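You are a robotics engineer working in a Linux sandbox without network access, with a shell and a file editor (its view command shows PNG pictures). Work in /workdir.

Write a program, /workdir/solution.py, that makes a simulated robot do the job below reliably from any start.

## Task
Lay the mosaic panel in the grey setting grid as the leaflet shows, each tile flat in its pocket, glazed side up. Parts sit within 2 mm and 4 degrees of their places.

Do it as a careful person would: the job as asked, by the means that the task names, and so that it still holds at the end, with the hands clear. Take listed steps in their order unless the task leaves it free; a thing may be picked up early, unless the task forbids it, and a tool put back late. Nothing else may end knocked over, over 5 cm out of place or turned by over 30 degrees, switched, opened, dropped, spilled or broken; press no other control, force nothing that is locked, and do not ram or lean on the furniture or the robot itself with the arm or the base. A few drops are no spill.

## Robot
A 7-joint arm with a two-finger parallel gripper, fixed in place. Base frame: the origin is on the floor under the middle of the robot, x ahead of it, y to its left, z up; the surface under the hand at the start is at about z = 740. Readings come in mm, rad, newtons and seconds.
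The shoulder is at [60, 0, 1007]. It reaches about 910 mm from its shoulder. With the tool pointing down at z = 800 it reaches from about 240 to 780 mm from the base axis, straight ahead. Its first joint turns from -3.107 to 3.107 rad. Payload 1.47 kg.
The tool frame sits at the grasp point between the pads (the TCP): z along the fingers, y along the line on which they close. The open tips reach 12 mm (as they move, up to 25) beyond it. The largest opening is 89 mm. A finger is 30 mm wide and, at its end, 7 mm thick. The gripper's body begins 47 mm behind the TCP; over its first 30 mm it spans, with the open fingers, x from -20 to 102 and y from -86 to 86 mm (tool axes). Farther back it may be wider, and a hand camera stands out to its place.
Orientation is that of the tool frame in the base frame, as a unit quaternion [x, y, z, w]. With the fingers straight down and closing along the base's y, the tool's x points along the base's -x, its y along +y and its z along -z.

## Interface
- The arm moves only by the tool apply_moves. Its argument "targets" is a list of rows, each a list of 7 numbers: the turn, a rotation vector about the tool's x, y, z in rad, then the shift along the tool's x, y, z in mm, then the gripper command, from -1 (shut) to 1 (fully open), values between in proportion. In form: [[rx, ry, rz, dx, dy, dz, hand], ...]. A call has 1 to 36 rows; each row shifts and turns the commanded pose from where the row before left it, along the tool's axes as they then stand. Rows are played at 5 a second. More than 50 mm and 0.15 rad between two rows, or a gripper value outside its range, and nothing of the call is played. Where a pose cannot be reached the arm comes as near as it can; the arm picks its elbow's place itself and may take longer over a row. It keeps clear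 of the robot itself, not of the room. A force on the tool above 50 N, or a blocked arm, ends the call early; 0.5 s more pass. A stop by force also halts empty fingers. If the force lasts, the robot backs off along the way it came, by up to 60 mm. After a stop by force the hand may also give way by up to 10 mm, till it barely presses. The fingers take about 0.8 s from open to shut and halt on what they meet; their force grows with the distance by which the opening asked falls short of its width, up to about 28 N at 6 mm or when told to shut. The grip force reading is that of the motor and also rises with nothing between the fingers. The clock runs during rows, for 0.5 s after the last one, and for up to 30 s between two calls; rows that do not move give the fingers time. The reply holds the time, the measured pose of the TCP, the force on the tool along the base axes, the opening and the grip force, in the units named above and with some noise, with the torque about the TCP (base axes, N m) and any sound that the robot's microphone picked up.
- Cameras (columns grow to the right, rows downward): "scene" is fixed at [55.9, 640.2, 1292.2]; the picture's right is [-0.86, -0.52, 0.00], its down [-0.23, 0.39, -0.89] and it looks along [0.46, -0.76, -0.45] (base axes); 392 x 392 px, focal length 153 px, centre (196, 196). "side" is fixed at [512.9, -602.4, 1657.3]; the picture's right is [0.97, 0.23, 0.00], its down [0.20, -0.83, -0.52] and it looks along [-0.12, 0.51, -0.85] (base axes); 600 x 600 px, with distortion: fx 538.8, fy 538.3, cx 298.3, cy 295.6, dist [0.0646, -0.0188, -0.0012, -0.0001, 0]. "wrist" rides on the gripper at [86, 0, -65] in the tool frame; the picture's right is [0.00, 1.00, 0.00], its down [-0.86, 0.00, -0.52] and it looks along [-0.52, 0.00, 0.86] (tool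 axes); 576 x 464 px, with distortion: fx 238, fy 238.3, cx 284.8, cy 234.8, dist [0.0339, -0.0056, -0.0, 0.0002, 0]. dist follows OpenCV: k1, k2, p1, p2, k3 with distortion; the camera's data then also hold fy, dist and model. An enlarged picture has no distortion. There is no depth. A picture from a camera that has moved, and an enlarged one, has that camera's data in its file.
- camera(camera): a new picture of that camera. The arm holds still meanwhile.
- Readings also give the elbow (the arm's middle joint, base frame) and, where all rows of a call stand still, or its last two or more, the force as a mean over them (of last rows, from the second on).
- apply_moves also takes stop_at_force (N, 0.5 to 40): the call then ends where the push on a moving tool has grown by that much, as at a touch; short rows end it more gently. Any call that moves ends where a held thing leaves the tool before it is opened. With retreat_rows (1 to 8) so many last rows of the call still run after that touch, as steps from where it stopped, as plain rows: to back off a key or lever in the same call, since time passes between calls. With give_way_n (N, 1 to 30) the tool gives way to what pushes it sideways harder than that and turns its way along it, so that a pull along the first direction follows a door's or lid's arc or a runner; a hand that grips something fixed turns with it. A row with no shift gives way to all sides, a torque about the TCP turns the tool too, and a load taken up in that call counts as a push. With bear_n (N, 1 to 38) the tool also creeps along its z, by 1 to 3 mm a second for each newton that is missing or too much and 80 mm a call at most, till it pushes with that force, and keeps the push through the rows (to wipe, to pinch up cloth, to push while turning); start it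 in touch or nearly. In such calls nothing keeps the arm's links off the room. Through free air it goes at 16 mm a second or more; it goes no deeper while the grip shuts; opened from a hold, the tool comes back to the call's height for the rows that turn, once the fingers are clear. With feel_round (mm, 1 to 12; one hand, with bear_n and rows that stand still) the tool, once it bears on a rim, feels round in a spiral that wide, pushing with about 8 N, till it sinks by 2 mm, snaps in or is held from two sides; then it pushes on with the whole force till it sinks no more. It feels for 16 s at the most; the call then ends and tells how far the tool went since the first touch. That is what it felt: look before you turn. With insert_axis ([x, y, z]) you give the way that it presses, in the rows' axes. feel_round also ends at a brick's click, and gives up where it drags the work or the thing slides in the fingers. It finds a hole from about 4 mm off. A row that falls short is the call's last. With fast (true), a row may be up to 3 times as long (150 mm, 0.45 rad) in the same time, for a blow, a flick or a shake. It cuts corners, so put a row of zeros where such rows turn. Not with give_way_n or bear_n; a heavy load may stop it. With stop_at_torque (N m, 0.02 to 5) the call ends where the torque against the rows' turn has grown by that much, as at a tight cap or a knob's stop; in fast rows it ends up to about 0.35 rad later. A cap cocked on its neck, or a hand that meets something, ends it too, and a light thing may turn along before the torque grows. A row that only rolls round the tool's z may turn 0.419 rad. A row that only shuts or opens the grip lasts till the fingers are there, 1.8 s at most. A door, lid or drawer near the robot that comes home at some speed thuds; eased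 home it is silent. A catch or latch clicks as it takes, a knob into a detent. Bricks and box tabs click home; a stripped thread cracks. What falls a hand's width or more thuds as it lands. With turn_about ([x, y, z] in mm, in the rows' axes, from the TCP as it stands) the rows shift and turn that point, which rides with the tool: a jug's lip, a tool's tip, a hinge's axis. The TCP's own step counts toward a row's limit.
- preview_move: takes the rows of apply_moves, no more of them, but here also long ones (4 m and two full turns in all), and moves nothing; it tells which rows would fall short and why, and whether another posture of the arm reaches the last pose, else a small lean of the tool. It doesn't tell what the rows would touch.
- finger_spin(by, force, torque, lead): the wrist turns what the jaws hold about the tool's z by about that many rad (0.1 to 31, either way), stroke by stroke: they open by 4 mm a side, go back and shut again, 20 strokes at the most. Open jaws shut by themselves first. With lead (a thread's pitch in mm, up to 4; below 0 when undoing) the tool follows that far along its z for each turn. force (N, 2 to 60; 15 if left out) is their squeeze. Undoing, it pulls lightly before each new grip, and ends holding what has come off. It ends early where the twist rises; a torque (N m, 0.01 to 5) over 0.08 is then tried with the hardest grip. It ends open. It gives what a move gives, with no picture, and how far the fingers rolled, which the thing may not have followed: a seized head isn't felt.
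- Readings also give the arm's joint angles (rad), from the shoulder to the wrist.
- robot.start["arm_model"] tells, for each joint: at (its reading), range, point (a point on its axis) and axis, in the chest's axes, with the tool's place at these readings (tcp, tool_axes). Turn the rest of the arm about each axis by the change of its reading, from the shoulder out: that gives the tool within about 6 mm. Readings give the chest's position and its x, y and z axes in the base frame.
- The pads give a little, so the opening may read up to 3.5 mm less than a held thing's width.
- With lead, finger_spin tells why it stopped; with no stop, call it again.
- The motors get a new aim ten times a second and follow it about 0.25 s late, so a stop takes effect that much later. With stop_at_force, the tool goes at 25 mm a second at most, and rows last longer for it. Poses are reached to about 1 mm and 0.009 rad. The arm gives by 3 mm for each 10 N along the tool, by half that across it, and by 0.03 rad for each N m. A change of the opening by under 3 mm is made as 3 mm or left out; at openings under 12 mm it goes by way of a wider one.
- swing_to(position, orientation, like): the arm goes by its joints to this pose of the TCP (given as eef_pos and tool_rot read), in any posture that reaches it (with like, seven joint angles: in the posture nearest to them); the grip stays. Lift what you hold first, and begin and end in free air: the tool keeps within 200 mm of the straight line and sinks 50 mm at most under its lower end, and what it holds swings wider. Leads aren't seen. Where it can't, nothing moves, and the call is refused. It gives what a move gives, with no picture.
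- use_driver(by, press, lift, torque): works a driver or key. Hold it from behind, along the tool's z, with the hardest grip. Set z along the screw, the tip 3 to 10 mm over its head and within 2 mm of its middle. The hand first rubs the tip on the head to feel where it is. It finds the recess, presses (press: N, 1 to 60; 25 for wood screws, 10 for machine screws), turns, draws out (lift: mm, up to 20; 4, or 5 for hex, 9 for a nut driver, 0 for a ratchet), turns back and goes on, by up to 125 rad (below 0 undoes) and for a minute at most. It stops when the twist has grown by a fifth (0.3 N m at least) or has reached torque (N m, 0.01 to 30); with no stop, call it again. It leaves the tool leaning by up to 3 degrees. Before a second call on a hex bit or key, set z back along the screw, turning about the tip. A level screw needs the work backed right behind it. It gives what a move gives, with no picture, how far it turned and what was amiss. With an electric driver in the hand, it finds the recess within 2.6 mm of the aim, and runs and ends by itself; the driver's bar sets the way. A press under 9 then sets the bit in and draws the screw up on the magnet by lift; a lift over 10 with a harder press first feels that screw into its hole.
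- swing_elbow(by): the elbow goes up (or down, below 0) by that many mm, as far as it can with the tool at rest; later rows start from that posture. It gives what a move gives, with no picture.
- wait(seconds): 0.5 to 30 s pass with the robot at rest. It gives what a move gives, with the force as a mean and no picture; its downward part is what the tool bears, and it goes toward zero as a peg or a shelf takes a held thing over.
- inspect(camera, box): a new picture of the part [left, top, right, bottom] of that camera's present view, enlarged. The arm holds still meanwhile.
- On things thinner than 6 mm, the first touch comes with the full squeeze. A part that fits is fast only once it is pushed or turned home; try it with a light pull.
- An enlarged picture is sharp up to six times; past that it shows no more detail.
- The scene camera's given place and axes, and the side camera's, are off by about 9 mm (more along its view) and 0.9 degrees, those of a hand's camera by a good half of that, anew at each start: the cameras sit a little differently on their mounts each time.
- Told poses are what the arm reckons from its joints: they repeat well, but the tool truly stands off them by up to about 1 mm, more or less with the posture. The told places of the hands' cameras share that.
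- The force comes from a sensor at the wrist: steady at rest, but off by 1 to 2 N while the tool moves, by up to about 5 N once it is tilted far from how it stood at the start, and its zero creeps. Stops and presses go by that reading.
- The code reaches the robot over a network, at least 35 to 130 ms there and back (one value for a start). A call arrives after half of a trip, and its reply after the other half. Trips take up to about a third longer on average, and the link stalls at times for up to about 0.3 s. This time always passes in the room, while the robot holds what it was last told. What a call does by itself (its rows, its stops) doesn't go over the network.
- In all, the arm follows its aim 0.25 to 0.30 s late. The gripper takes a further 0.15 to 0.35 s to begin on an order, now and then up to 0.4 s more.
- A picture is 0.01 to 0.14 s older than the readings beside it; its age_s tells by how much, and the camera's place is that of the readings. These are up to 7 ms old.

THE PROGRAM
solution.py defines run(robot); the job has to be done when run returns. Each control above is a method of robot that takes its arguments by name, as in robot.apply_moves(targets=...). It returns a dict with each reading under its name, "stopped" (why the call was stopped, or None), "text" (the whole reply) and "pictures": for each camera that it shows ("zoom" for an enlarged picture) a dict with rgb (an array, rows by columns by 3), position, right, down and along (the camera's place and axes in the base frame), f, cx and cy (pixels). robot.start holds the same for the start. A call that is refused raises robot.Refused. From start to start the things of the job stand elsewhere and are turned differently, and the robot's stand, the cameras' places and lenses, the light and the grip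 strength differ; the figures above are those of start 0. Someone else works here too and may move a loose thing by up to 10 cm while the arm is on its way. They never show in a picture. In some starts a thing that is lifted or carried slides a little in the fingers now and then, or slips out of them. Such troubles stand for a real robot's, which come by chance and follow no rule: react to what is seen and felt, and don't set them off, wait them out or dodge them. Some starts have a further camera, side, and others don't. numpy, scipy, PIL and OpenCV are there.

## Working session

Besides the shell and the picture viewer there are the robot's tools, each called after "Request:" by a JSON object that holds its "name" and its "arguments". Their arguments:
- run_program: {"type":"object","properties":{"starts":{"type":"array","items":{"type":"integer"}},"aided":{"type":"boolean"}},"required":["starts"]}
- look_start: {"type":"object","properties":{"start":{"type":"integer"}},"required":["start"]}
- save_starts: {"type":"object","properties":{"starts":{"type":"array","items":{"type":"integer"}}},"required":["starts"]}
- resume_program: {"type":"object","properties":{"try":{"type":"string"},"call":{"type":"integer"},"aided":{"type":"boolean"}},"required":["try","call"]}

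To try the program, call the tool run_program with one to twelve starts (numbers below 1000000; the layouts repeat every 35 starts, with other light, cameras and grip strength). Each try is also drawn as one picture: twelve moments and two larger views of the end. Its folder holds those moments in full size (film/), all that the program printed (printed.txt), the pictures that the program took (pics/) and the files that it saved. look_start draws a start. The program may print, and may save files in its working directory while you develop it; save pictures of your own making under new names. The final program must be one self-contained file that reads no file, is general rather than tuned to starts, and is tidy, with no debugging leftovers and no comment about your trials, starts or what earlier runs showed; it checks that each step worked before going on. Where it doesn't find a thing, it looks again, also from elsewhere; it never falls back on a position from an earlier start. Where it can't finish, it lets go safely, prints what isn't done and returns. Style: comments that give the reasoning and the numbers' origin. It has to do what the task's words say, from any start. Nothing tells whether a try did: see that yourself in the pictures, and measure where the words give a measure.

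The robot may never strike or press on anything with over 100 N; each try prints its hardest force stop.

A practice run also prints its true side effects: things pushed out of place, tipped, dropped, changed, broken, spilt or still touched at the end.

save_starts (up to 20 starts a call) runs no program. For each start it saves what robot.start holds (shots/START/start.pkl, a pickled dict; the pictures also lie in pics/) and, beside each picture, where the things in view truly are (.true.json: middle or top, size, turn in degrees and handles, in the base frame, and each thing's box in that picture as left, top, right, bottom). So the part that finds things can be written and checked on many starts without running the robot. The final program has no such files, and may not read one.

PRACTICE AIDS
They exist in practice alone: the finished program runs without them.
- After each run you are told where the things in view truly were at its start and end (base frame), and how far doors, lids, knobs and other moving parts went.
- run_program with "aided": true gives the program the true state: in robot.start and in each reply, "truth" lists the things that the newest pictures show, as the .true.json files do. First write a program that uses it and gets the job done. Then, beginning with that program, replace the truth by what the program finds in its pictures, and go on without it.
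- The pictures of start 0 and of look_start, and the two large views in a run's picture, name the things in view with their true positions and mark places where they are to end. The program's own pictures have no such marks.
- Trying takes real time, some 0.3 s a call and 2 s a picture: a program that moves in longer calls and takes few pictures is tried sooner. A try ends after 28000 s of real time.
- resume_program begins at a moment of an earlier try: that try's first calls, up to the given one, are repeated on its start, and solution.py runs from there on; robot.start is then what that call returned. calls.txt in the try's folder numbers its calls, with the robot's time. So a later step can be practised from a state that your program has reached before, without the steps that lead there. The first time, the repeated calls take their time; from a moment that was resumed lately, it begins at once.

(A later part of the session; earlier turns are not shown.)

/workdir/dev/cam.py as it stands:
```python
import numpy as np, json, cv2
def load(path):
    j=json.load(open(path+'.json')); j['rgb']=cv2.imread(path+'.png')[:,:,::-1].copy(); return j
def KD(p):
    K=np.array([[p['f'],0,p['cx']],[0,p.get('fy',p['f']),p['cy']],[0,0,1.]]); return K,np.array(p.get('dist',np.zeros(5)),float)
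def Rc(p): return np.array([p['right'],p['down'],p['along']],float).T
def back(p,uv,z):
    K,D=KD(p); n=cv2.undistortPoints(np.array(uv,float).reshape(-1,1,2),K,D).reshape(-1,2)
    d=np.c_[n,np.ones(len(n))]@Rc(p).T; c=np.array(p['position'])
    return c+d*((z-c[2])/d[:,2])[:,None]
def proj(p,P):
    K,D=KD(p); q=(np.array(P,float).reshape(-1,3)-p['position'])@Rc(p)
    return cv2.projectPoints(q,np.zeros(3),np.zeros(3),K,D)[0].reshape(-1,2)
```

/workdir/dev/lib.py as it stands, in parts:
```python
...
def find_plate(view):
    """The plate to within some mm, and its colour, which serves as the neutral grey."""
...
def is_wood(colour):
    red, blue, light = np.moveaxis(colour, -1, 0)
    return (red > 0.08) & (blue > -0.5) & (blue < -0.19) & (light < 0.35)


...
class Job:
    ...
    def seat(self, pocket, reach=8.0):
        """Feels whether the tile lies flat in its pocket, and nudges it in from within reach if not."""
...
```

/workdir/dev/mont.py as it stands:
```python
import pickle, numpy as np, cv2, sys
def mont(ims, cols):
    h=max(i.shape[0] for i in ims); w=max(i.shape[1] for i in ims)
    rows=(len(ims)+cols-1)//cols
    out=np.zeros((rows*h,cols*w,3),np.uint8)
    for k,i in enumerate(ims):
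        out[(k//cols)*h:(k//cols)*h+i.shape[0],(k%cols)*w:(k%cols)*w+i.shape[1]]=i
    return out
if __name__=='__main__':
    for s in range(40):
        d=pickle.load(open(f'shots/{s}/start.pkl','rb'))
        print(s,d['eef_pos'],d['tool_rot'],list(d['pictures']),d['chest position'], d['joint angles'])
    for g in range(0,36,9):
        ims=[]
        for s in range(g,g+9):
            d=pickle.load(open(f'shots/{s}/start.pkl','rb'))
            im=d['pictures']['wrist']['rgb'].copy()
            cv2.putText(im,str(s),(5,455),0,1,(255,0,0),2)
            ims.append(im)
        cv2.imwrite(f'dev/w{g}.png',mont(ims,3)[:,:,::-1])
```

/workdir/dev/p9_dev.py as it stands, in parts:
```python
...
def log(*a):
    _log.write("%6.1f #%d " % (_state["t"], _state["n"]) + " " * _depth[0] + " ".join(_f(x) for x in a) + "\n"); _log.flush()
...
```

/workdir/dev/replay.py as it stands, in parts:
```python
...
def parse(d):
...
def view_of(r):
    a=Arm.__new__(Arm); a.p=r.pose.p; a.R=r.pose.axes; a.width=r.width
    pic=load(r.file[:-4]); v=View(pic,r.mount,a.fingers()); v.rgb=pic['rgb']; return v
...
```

View /workdir/dev/a.png

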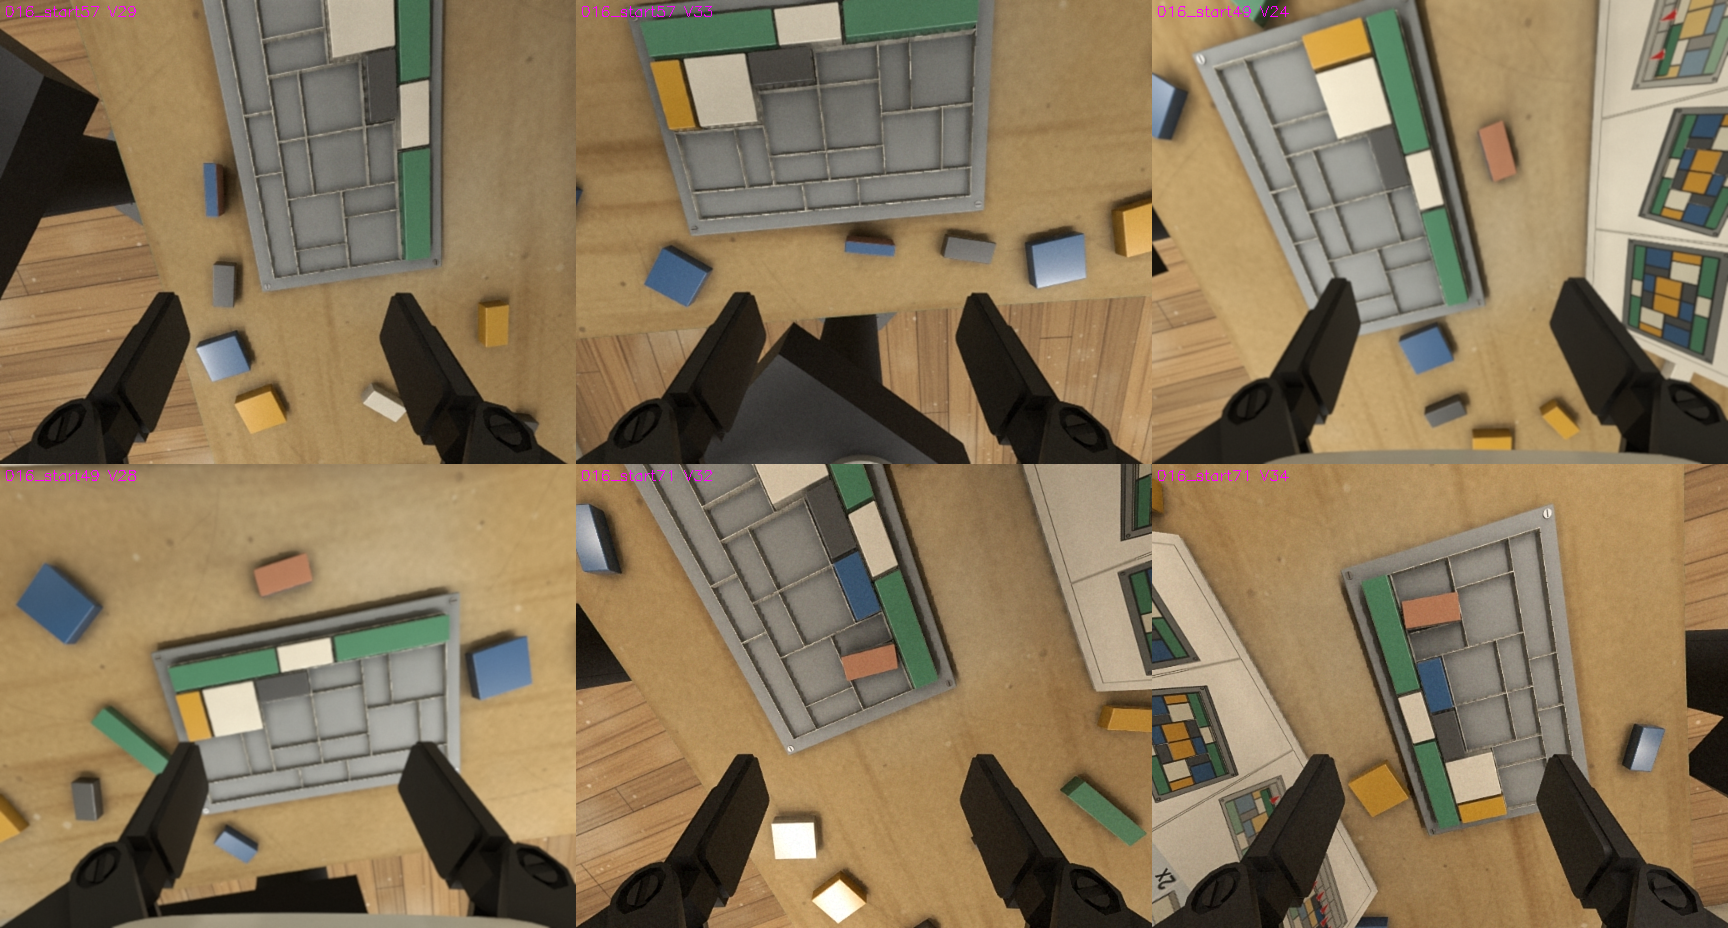

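```bash
cd /workdir; cat > dev/t11.py <<'E'
import sys; sys.path.insert(0,'dev')
from replay import *
for d,items in (('016_start49',((24,(1497-1152,152)),(28,(283,574-464)))),('016_start71',((32,(869-576,660-464)),(34,(1432-1152,610-464))))):
    recs=parse('runs/'+d)
    g,neutral=next(f for n in (1,2,3) for f in [find_plate(view_of(recs[n]))] if f)
    for n,(u,v) in items:
        vw=view_of(recs[n]); c=cv2.GaussianBlur(vw.colour,(0,0),.8)-neutral
        print(d,n,c[v-5:v+5,u-5:u+5].reshape(-1,3).mean(0),c[v-5:v+5,u-5:u+5].reshape(-1,3).std(0))
        w=c[is_wood(c)]; print('   wood',np.percentile(w,[5,50,95,99.5],axis=0).T)
E
python3 dev/t11.py; grep -h "DROP" runs/016*/log.txt | wc -l; python3 - <<'E'
import re,glob
from collections import Counter
c=Counter()
for f in sorted(glob.glob('/workdir/runs/016*/log.txt')):
    s=open(f).read()
    for m in re.finditer(r'> seat(.*?)< seat = (\w+)',s,re.S):
        t=re.findall(r'< touch .*= (\S+)',m.group(1))
        c[(len(t),m.group(2))]+=1
        if len(t)>3 or m.group(2)=='False': print(f[-18:-8],m.group(1).split('\n')[0],t)
print(c)
E
```

```text
016_start49 24 [ 0.35 -0.23 -0.14] [0.   0.   0.01]
   wood [[ 0.12  0.16  0.21  0.34]
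 [-0.35 -0.3  -0.21 -0.19]
 [-0.66  0.04  0.13  0.17]]
016_start49 28 [ 0.35 -0.24 -0.14] [0.   0.   0.01]
   wood [[ 0.12  0.16  0.2   0.34]
 [-0.35 -0.3  -0.22 -0.19]
 [-0.42  0.02  0.16  0.23]]
016_start71 32 [ 0.34 -0.22 -0.05] [0.01 0.01 0.01]
   wood [[ 0.12  0.17  0.22  0.33]
 [-0.36 -0.31 -0.21 -0.19]
 [-1.1   0.08  0.2   0.27]]
016_start71 34 [ 0.34 -0.23 -0.02] [0.01 0.01 0.01]
   wood [[ 0.12  0.17  0.23  0.33]
 [-0.36 -0.31 -0.22 -0.19]
 [-0.25  0.1   0.2   0.23]]
28
16_start71  the grey 49 x 23 tile at column 8, row 2 7.88 ['None']
16_start71  the grey 49 x 23 tile at column 8, row 2 10.62 ['None']
16_start71  the grey 49 x 23 tile at column 8, row 2 8.17 ['None']
16_start71  the grey 49 x 23 tile at column 8, row 2 11.15 ['None']
16_start74  the grey 49 x 23 tile at column 6, row 5 ['1.40', '-1.40']
Counter({(1, 'True'): 172, (3, 'True'): 24, (2, 'True'): 19, (1, 'False'): 4, (2, 'False'): 1})
```

```bash
cd /workdir; ls; ls dev; wc -l dev/p*.py; cat dev/build.sh; cat dev/p1_base.py
```

```text
__pycache__
dev
pics
runs
shots
solution.py
start0
a.png
b.png
base.py
brief.sh
build.sh
cam.py
col.py
core.py
lay.py
lib.py
m2.py
m3.py
mock.py
mont.py
ov.py
p1_base.py
p2_see.py
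p3_arm.py
p4_job.py
p9_dev.py
replay.py
ribs.py
s0.png
s18.png
s27.png
s9.png
show.py
stat1.py
stat2.py
t1.py
t10.py
t11.py
t2.py
t3.py
t4.py
t5.py
t6.py
t7.py
t8.py
t9.py
w0.png
w18.png
w27.png
w9.png
x_both.py
x_drop.py
x_exp.py
x_survey.py
x_veer.py
  321 dev/p1_base.py
  491 dev/p2_see.py
  128 dev/p3_arm.py
  559 dev/p4_job.py
  113 dev/p9_dev.py
 1612 total
#!/bin/sh
cd /workdir
cat dev/p1_base.py dev/p2_see.py dev/p3_arm.py dev/p4_job.py > dev/lib.py
if [ "$1" = final ]; then cp dev/lib.py solution.py; else cat dev/lib.py dev/p9_dev.py $1 > solution.py; fi
python3 -m py_compile solution.py && wc -l dev/lib.py
"""Lay the mosaic panel in its setting grid, in the leaflet's order.

Only the wrist camera is used.  Its mount is calibrated on the grid's ribs, the
table is surveyed from above, and each tile is then looked at before the grasp,
in the hand over its pocket, and once more after it has been let go.

The joints between laid tiles are 3 mm and a finger is 7 mm thick, so a tile is
pinched by its top 4 mm only and let go with the fingertips just over its
neighbours; the tapered ribs guide it down the rest of the way.  Tiles that are
out of reach or too near the plate are first slid clear under a fingertip.

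Lengths are in mm, angles in rad, forces in N, all in the robot's base frame.
"""
import itertools
import math
from collections import Counter, namedtuple

import cv2
import numpy as np
from scipy.ndimage import gaussian_filter1d, maximum_filter, maximum_filter1d
from scipy.optimize import least_squares
from scipy.spatial.transform import Rotation

# ------------------------------------------------------------------ the work

# The leaflet's steps 2 to 6 (step 1 is the empty grid), as (colour, column, row,
# columns, rows) in its view from above: row 0 is the farthest from the robot.
STEPS = (
    (("green", 0, 0, 4, 1), ("white", 4, 0, 2, 1), ("green", 6, 0, 4, 1)),
    (("yellow", 0, 1, 1, 2), ("white", 1, 1, 2, 2), ("grey", 3, 1, 2, 1),
     ("blue", 5, 1, 2, 1), ("grey", 7, 1, 1, 2), ("blue", 8, 1, 2, 2)),
    (("yellow", 3, 2, 2, 2), ("yellow", 5, 2, 2, 2)),
    (("blue", 0, 3, 2, 2), ("grey", 2, 3, 1, 2), ("blue", 3, 4, 2, 1),
     ("grey", 5, 4, 2, 1), ("white", 7, 3, 2, 2), ("yellow", 9, 3, 1, 2)),
    (("green", 0, 5, 4, 1), ("white", 4, 5, 2, 1), ("green", 6, 5, 4, 1)),
)
COLUMNS, ROWS = 10, 6

# Sizes of the parts, measured by touch and in close pictures.
TABLE_Z = 740.0
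PITCH, JOINT, THICK = 26.0, 3.0, 12.0   # tiles are 23, 49 or 101 long
EDGE_RADIUS = 1.4                       # rounding of a tile's edges
PLATE_HALF = (143.0, 91.0, 6.0)         # the plate is as thick as a tile
RIB_HEIGHT = 4.5                        # ribs taper from 2 mm to 0.5 mm at the top
BOARD_WIDTH, BOARD_HEIGHT, BOARD_SLOPE = 434.0, 310.0, math.radians(60)   # the leaflet
TOP_Z = TABLE_Z + THICK                 # top of a loose tile, and floor of a pocket

# ------------------------------------------------------------------ the robot

SHOULDER = np.array([60.0, 0.0, 1007.0])
# From the arm model: shoulder to wrist is 649 when stretched (some is kept in hand),
# and the wrist lies 247 behind the TCP and 76 off the tool's axis.
ARM_LENGTH, WRIST_BACK, WRIST_ASIDE = 642.0, 247.0, 76.0
UPRIGHT_REACH = 700.0       # 649 + 76 from the shoulder's axis, less room to correct
NEAREST_REACH = 190.0       # the tool points down from 240 off the base's axis
MAX_ROLL = 2.6              # the last joint ends 3.05 either side of "camera outward"
FULL_OPENING = 88.8
FINGER_HALF_WIDTH, FINGER_THICK = 15.0, 8.5     # 7 at the very end, thicker above
# How far the tips stand beyond the TCP at each opening, found by touching the table.
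TIP_OPENINGS = (0.0, 24.0, 36.0, 49.0, 58.0, 70.0, 89.0)
TIP_LENGTHS = (24.4, 25.4, 24.7, 23.1, 21.4, 18.5, 12.3)

GRIP_DEPTH = 9.0            # just under the rib height: let go at the mouth of the pocket
LOOK_Z = 830.0              # TCP height of the empty hand: a tile shows clear of the fingers
CARRY_Z = 806.0             # a carried tile clears laid ones by 10, and has little to fall
TOUCH_FORCE = 3.0           # above the 1 to 2 N error of the moving sensor
BUMP_FORCE = 6.0            # ends a descent that should meet nothing

UP = np.array([0.0, 0.0, 1.0])
HAND_DOWN = np.diag([1.0, -1.0, -1.0])  # the tool's axes, fingers down and camera ahead


class Trouble(Exception):
    """Something without which the job can't go on."""


# ------------------------------------------------------------------ geometry

def wrap(angle, period=2 * math.pi):
    return (angle + period / 2) % period - period / 2


def rot_z(angle):
    c, s = math.cos(angle), math.sin(angle)
    return np.array([[c, -s, 0.0], [s, c, 0.0], [0.0, 0.0, 1.0]])


def rot(vector):
    return Rotation.from_rotvec(vector).as_matrix()


def heading(angle):
    return np.array([math.cos(angle), math.sin(angle), 0.0])


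def at_height(p, z):
    return np.array([p[0], p[1], z])


def gap(p, q):
    """Distance in plan."""
    return math.hypot(p[0] - q[0], p[1] - q[1])


def azimuth(p):
    return math.atan2(p[1] - SHOULDER[1], p[0] - SHOULDER[0])


def tip_length(opening):
    return float(np.interp(opening, TIP_OPENINGS, TIP_LENGTHS))


class Pose(namedtuple("Pose", "p yaw lean", defaults=(0.0,))):
    """A tool pose: yaw is the bearing of the camera's side, lean tips the fingers that way."""

    @classmethod
    def of(cls, p, axes):
        return cls(p, math.atan2(axes[0, 1], -axes[1, 1]), math.atan2(axes[2, 0], -axes[2, 2]))

    @property
    def axes(self):
        return rot_z(self.yaw) @ rot([0.0, -self.lean, 0.0]) @ HAND_DOWN

    @property
    def roll(self):
        """Yaw counted from straight outward, which is what the last joint has to supply."""
        return wrap(self.yaw - azimuth(self.p))

    def at(self, z):
        return self._replace(p=at_height(self.p, z))

    def drawn_in(self):
        """Upright, and at a distance from the robot where it can turn and lean any way."""
        reach = np.clip(gap(self.p, SHOULDER), 280.0, 580.0)
        return Pose(at_height(SHOULDER + reach * heading(azimuth(self.p)), self.p[2]), self.yaw)

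    def through(self, way, stride):
        """Poses along straight lines through the way's, never turning through the last joint's stop."""
        poses, last = [], self
        for goal in way:
            turn = azimuth(goal.p) + goal.roll - azimuth(last.p) - last.roll
            count = max(1, math.ceil(np.linalg.norm(goal.p - last.p) / stride),
                        math.ceil(math.hypot(turn, goal.lean - last.lean) / 0.13))    # rows turn 0.15 at most
            poses += [Pose(last.p + share * (goal.p - last.p), last.yaw + share * turn,
                           last.lean + share * (goal.lean - last.lean))
                      for share in np.arange(1, count + 1) / count]
            last = goal
        return poses

    def fingertip(self, opening=0.0):
        """The middle of the fingers' lowest edge."""
        edge = -FINGER_HALF_WIDTH * np.sign(self.lean)
        return self.p + self.axes @ (edge, 0.0, tip_length(opening))

    @classmethod
    def touching(cls, point, yaw, lean):
        """The pose that has the shut fingers' lowest edge on a point."""
        return cls(point - cls(np.zeros(3), yaw, lean).fingertip(), yaw, lean)

    def within_arm_length(self):
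        z = self.axes[:, 2]
        d = self.p - WRIST_BACK * z - SHOULDER
        return math.hypot(d @ z, np.linalg.norm(d - z * (d @ z)) - WRIST_ASIDE) < ARM_LENGTH


class Box:
    """A block with its middle p, axes R and half sizes."""

    def __init__(self, p, R, half):
        self.p, self.R, self.half = np.array(p, float), R, np.array(half, float)

    @property
    def yaw(self):
        return math.atan2(self.R[1, 0], self.R[0, 0])

    @property
    def tilt(self):
        return math.acos(min(1.0, abs(self.R[2, 2])))

    @property
    def top(self):
        return self.p[2] + self.half[2]

    def world(self, local):
        return np.asarray(local) @ self.R.T + self.p

    def local(self, world):
        return (np.asarray(world) - self.p) @ self.R

    def corners(self):
        return self.world(np.array(list(itertools.product((-1, 1), repeat=3))) * self.half)

    def outline(self):
        """Points round the footprint, under 8 mm apart so that no tile fits between."""
        a, b = self.half[:2]
        xs, ys = np.linspace(-a, a, int(a / 4) + 2), np.linspace(-b, b, int(b / 4) + 2)
        return self.world([(x, s * b, 0) for x in xs for s in (-1, 1)]
                          + [(s * a, y, 0) for y in ys for s in (-1, 1)])

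    def distance(self, points):
        """Signed distance in plan from the footprint."""
        d = np.abs(((points - self.p) @ rot_z(self.yaw))[..., :2]) - self.half[:2]
        return np.linalg.norm(np.maximum(d, 0), axis=-1) + np.minimum(d.max(-1), 0)

    def clearance(self, other):
        """Room between two footprints; below 0 where they overlap."""
        return min(self.distance(other.outline()).min(), other.distance(self.corners()).min(),
                   other.distance(self.p))

    def hides(self, eye, points):
        """Which points lie behind or in this block, seen from the eye."""
        origin, ray = self.local(eye), (points - eye) @ self.R + 1e-9
        a, b = (-self.half - origin) / ray, (self.half - origin) / ray
        enter, leave = np.minimum(a, b).max(-1), np.maximum(a, b).min(-1)
        return (enter < leave) & (enter < 1) & (leave > 0)


class Tile(Box):
    """A tile, with its length along its own x."""

    def __init__(self, colour, size, p, R):
        super().__init__(p, R, (size[0] / 2, size[1] / 2, THICK / 2))
        self.colour, self.size = colour, tuple(size)
        self.shade = math.inf       # darkest it has looked: glare only ever brightens
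        self.seen_in = None         # the newest view that showed it
        self.setbacks = 0

    @property
    def kind(self):
        return self.colour, self.size

    @property
    def spare(self):
        """Extra room that its grasp needs: after failures, a different grasp or place is wanted."""
        return min(4.0 * max(self.setbacks - 1, 0), 12.0)

    @property
    def symmetry(self):
        return math.pi / 2 if self.size[0] == self.size[1] else math.pi

    def placed(self, p, R=None):
        return Tile(self.colour, self.size, p, self.R if R is None else R)


class Pocket:
    def __init__(self, colour, column, row, columns, rows):
        self.colour, self.cells = colour, (column, row, columns, rows)
        self.size = (max(columns, rows) * PITCH - JOINT, min(columns, rows) * PITCH - JOINT)
        self.kind = (colour, self.size)
        self.middle = np.array([(column + columns / 2 - COLUMNS / 2) * PITCH,
                                (ROWS / 2 - row - rows / 2) * PITCH, THICK / 2])
        self.turn = math.pi / 2 if rows > columns else 0.0

    def __str__(self):
        return "the %s %.0f x %.0f tile at column %d, row %d" % (
            self.colour, *self.size, self.cells[0] + 1, self.cells[1] + 1)

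    def tile(self, grid):
        """The tile as it should end up."""
        return Tile(self.colour, self.size, grid.world(self.middle), rot_z(grid.yaw + self.turn))


POCKETS = [Pocket(*entry) for step in STEPS for entry in step]
SIZES = {p.colour: sorted({q.size for q in POCKETS if q.colour == p.colour}) for p in POCKETS}


def grid_at(x, y, z, yaw):
    """The plate, with its origin on the pockets' floor, x to the right and y away."""
    return Box((x, y, z), rot_z(yaw), PLATE_HALF)


def rib_pieces():
    """Middles (at the top) and normals of the ribs, cut into lengths of one pitch."""
    pieces = set()
    for pocket in POCKETS:
        column, row, columns, rows = pocket.cells
        pieces |= {(column + i + 0.5, r, 0, 1) for i in range(columns) for r in (row, row + rows)}
        pieces |= {(c, row + j + 0.5, 1, 0) for j in range(rows) for c in (column, column + columns)}
    a = np.array(sorted(pieces))
    middles = np.c_[(a[:, 0] - COLUMNS / 2) * PITCH, (ROWS / 2 - a[:, 1]) * PITCH,
                    np.full(len(a), RIB_HEIGHT)]
    return middles, np.c_[a[:, 2:], np.zeros(len(a))]


RIB_MIDDLES, RIB_NORMALS = rib_pieces()


class Board:
    """The leaflet: a board that rises away from its lower edge, with a prop behind it."""

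    def __init__(self, foot, yaw):
        self.foot, self.R = at_height(foot, TABLE_Z), rot_z(yaw)

    def corners(self):
        back, top = BOARD_HEIGHT * math.cos(BOARD_SLOPE), BOARD_HEIGHT * math.sin(BOARD_SLOPE)
        local = [(s * BOARD_WIDTH / 2, y, z) for s in (-1, 1) for y, z in ((0, 0), (back, top), (back, 0))]
        return np.array(local) @ self.R.T + self.foot

    def distance(self, points):
        """Distance from the board and all that lies behind it."""
        q = (points - self.foot) @ self.R
        d = np.stack([np.abs(q[..., 0]) - BOARD_WIDTH / 2,
                      q[..., 2] * math.cos(BOARD_SLOPE) - q[..., 1] * math.sin(BOARD_SLOPE),
                      q[..., 2] - BOARD_HEIGHT * math.sin(BOARD_SLOPE)], -1)
        return np.hypot(np.maximum(d[..., 0], 0), np.maximum(d[..., 1:].max(-1), 0)) \
            + np.minimum(d.max(-1), 0)

    def hand_clearance(self, pose, opening):
        """Room round the hand, taken as balls (x, y, z, radius in the tool's frame)."""
        y = opening / 2
        balls = np.array([(0, s * (y + dy), z, r) for s in (-1, 1)
                          for dy, z, r in ((3, 15, 17), (10, -15, 22), (15, -55, 27))]
                         + [(0, 0, -z, 55) for z in (90, 140, 190, 240, 290)]
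                         + [(-48, 0, -95, 32), (86, 0, -66, 26)], float)
        return (self.distance(balls[:, :3] @ pose.axes.T + pose.p) - balls[:, 3]).min()

    def in_front(self, pose):
        """The pose drawn back to where the hand (110 in radius) can turn freely."""
        depth = (pose.p - self.foot) @ self.R[:, 1] + 125.0
        return pose._replace(p=pose.p - max(depth, 0.0) * self.R[:, 1])
```

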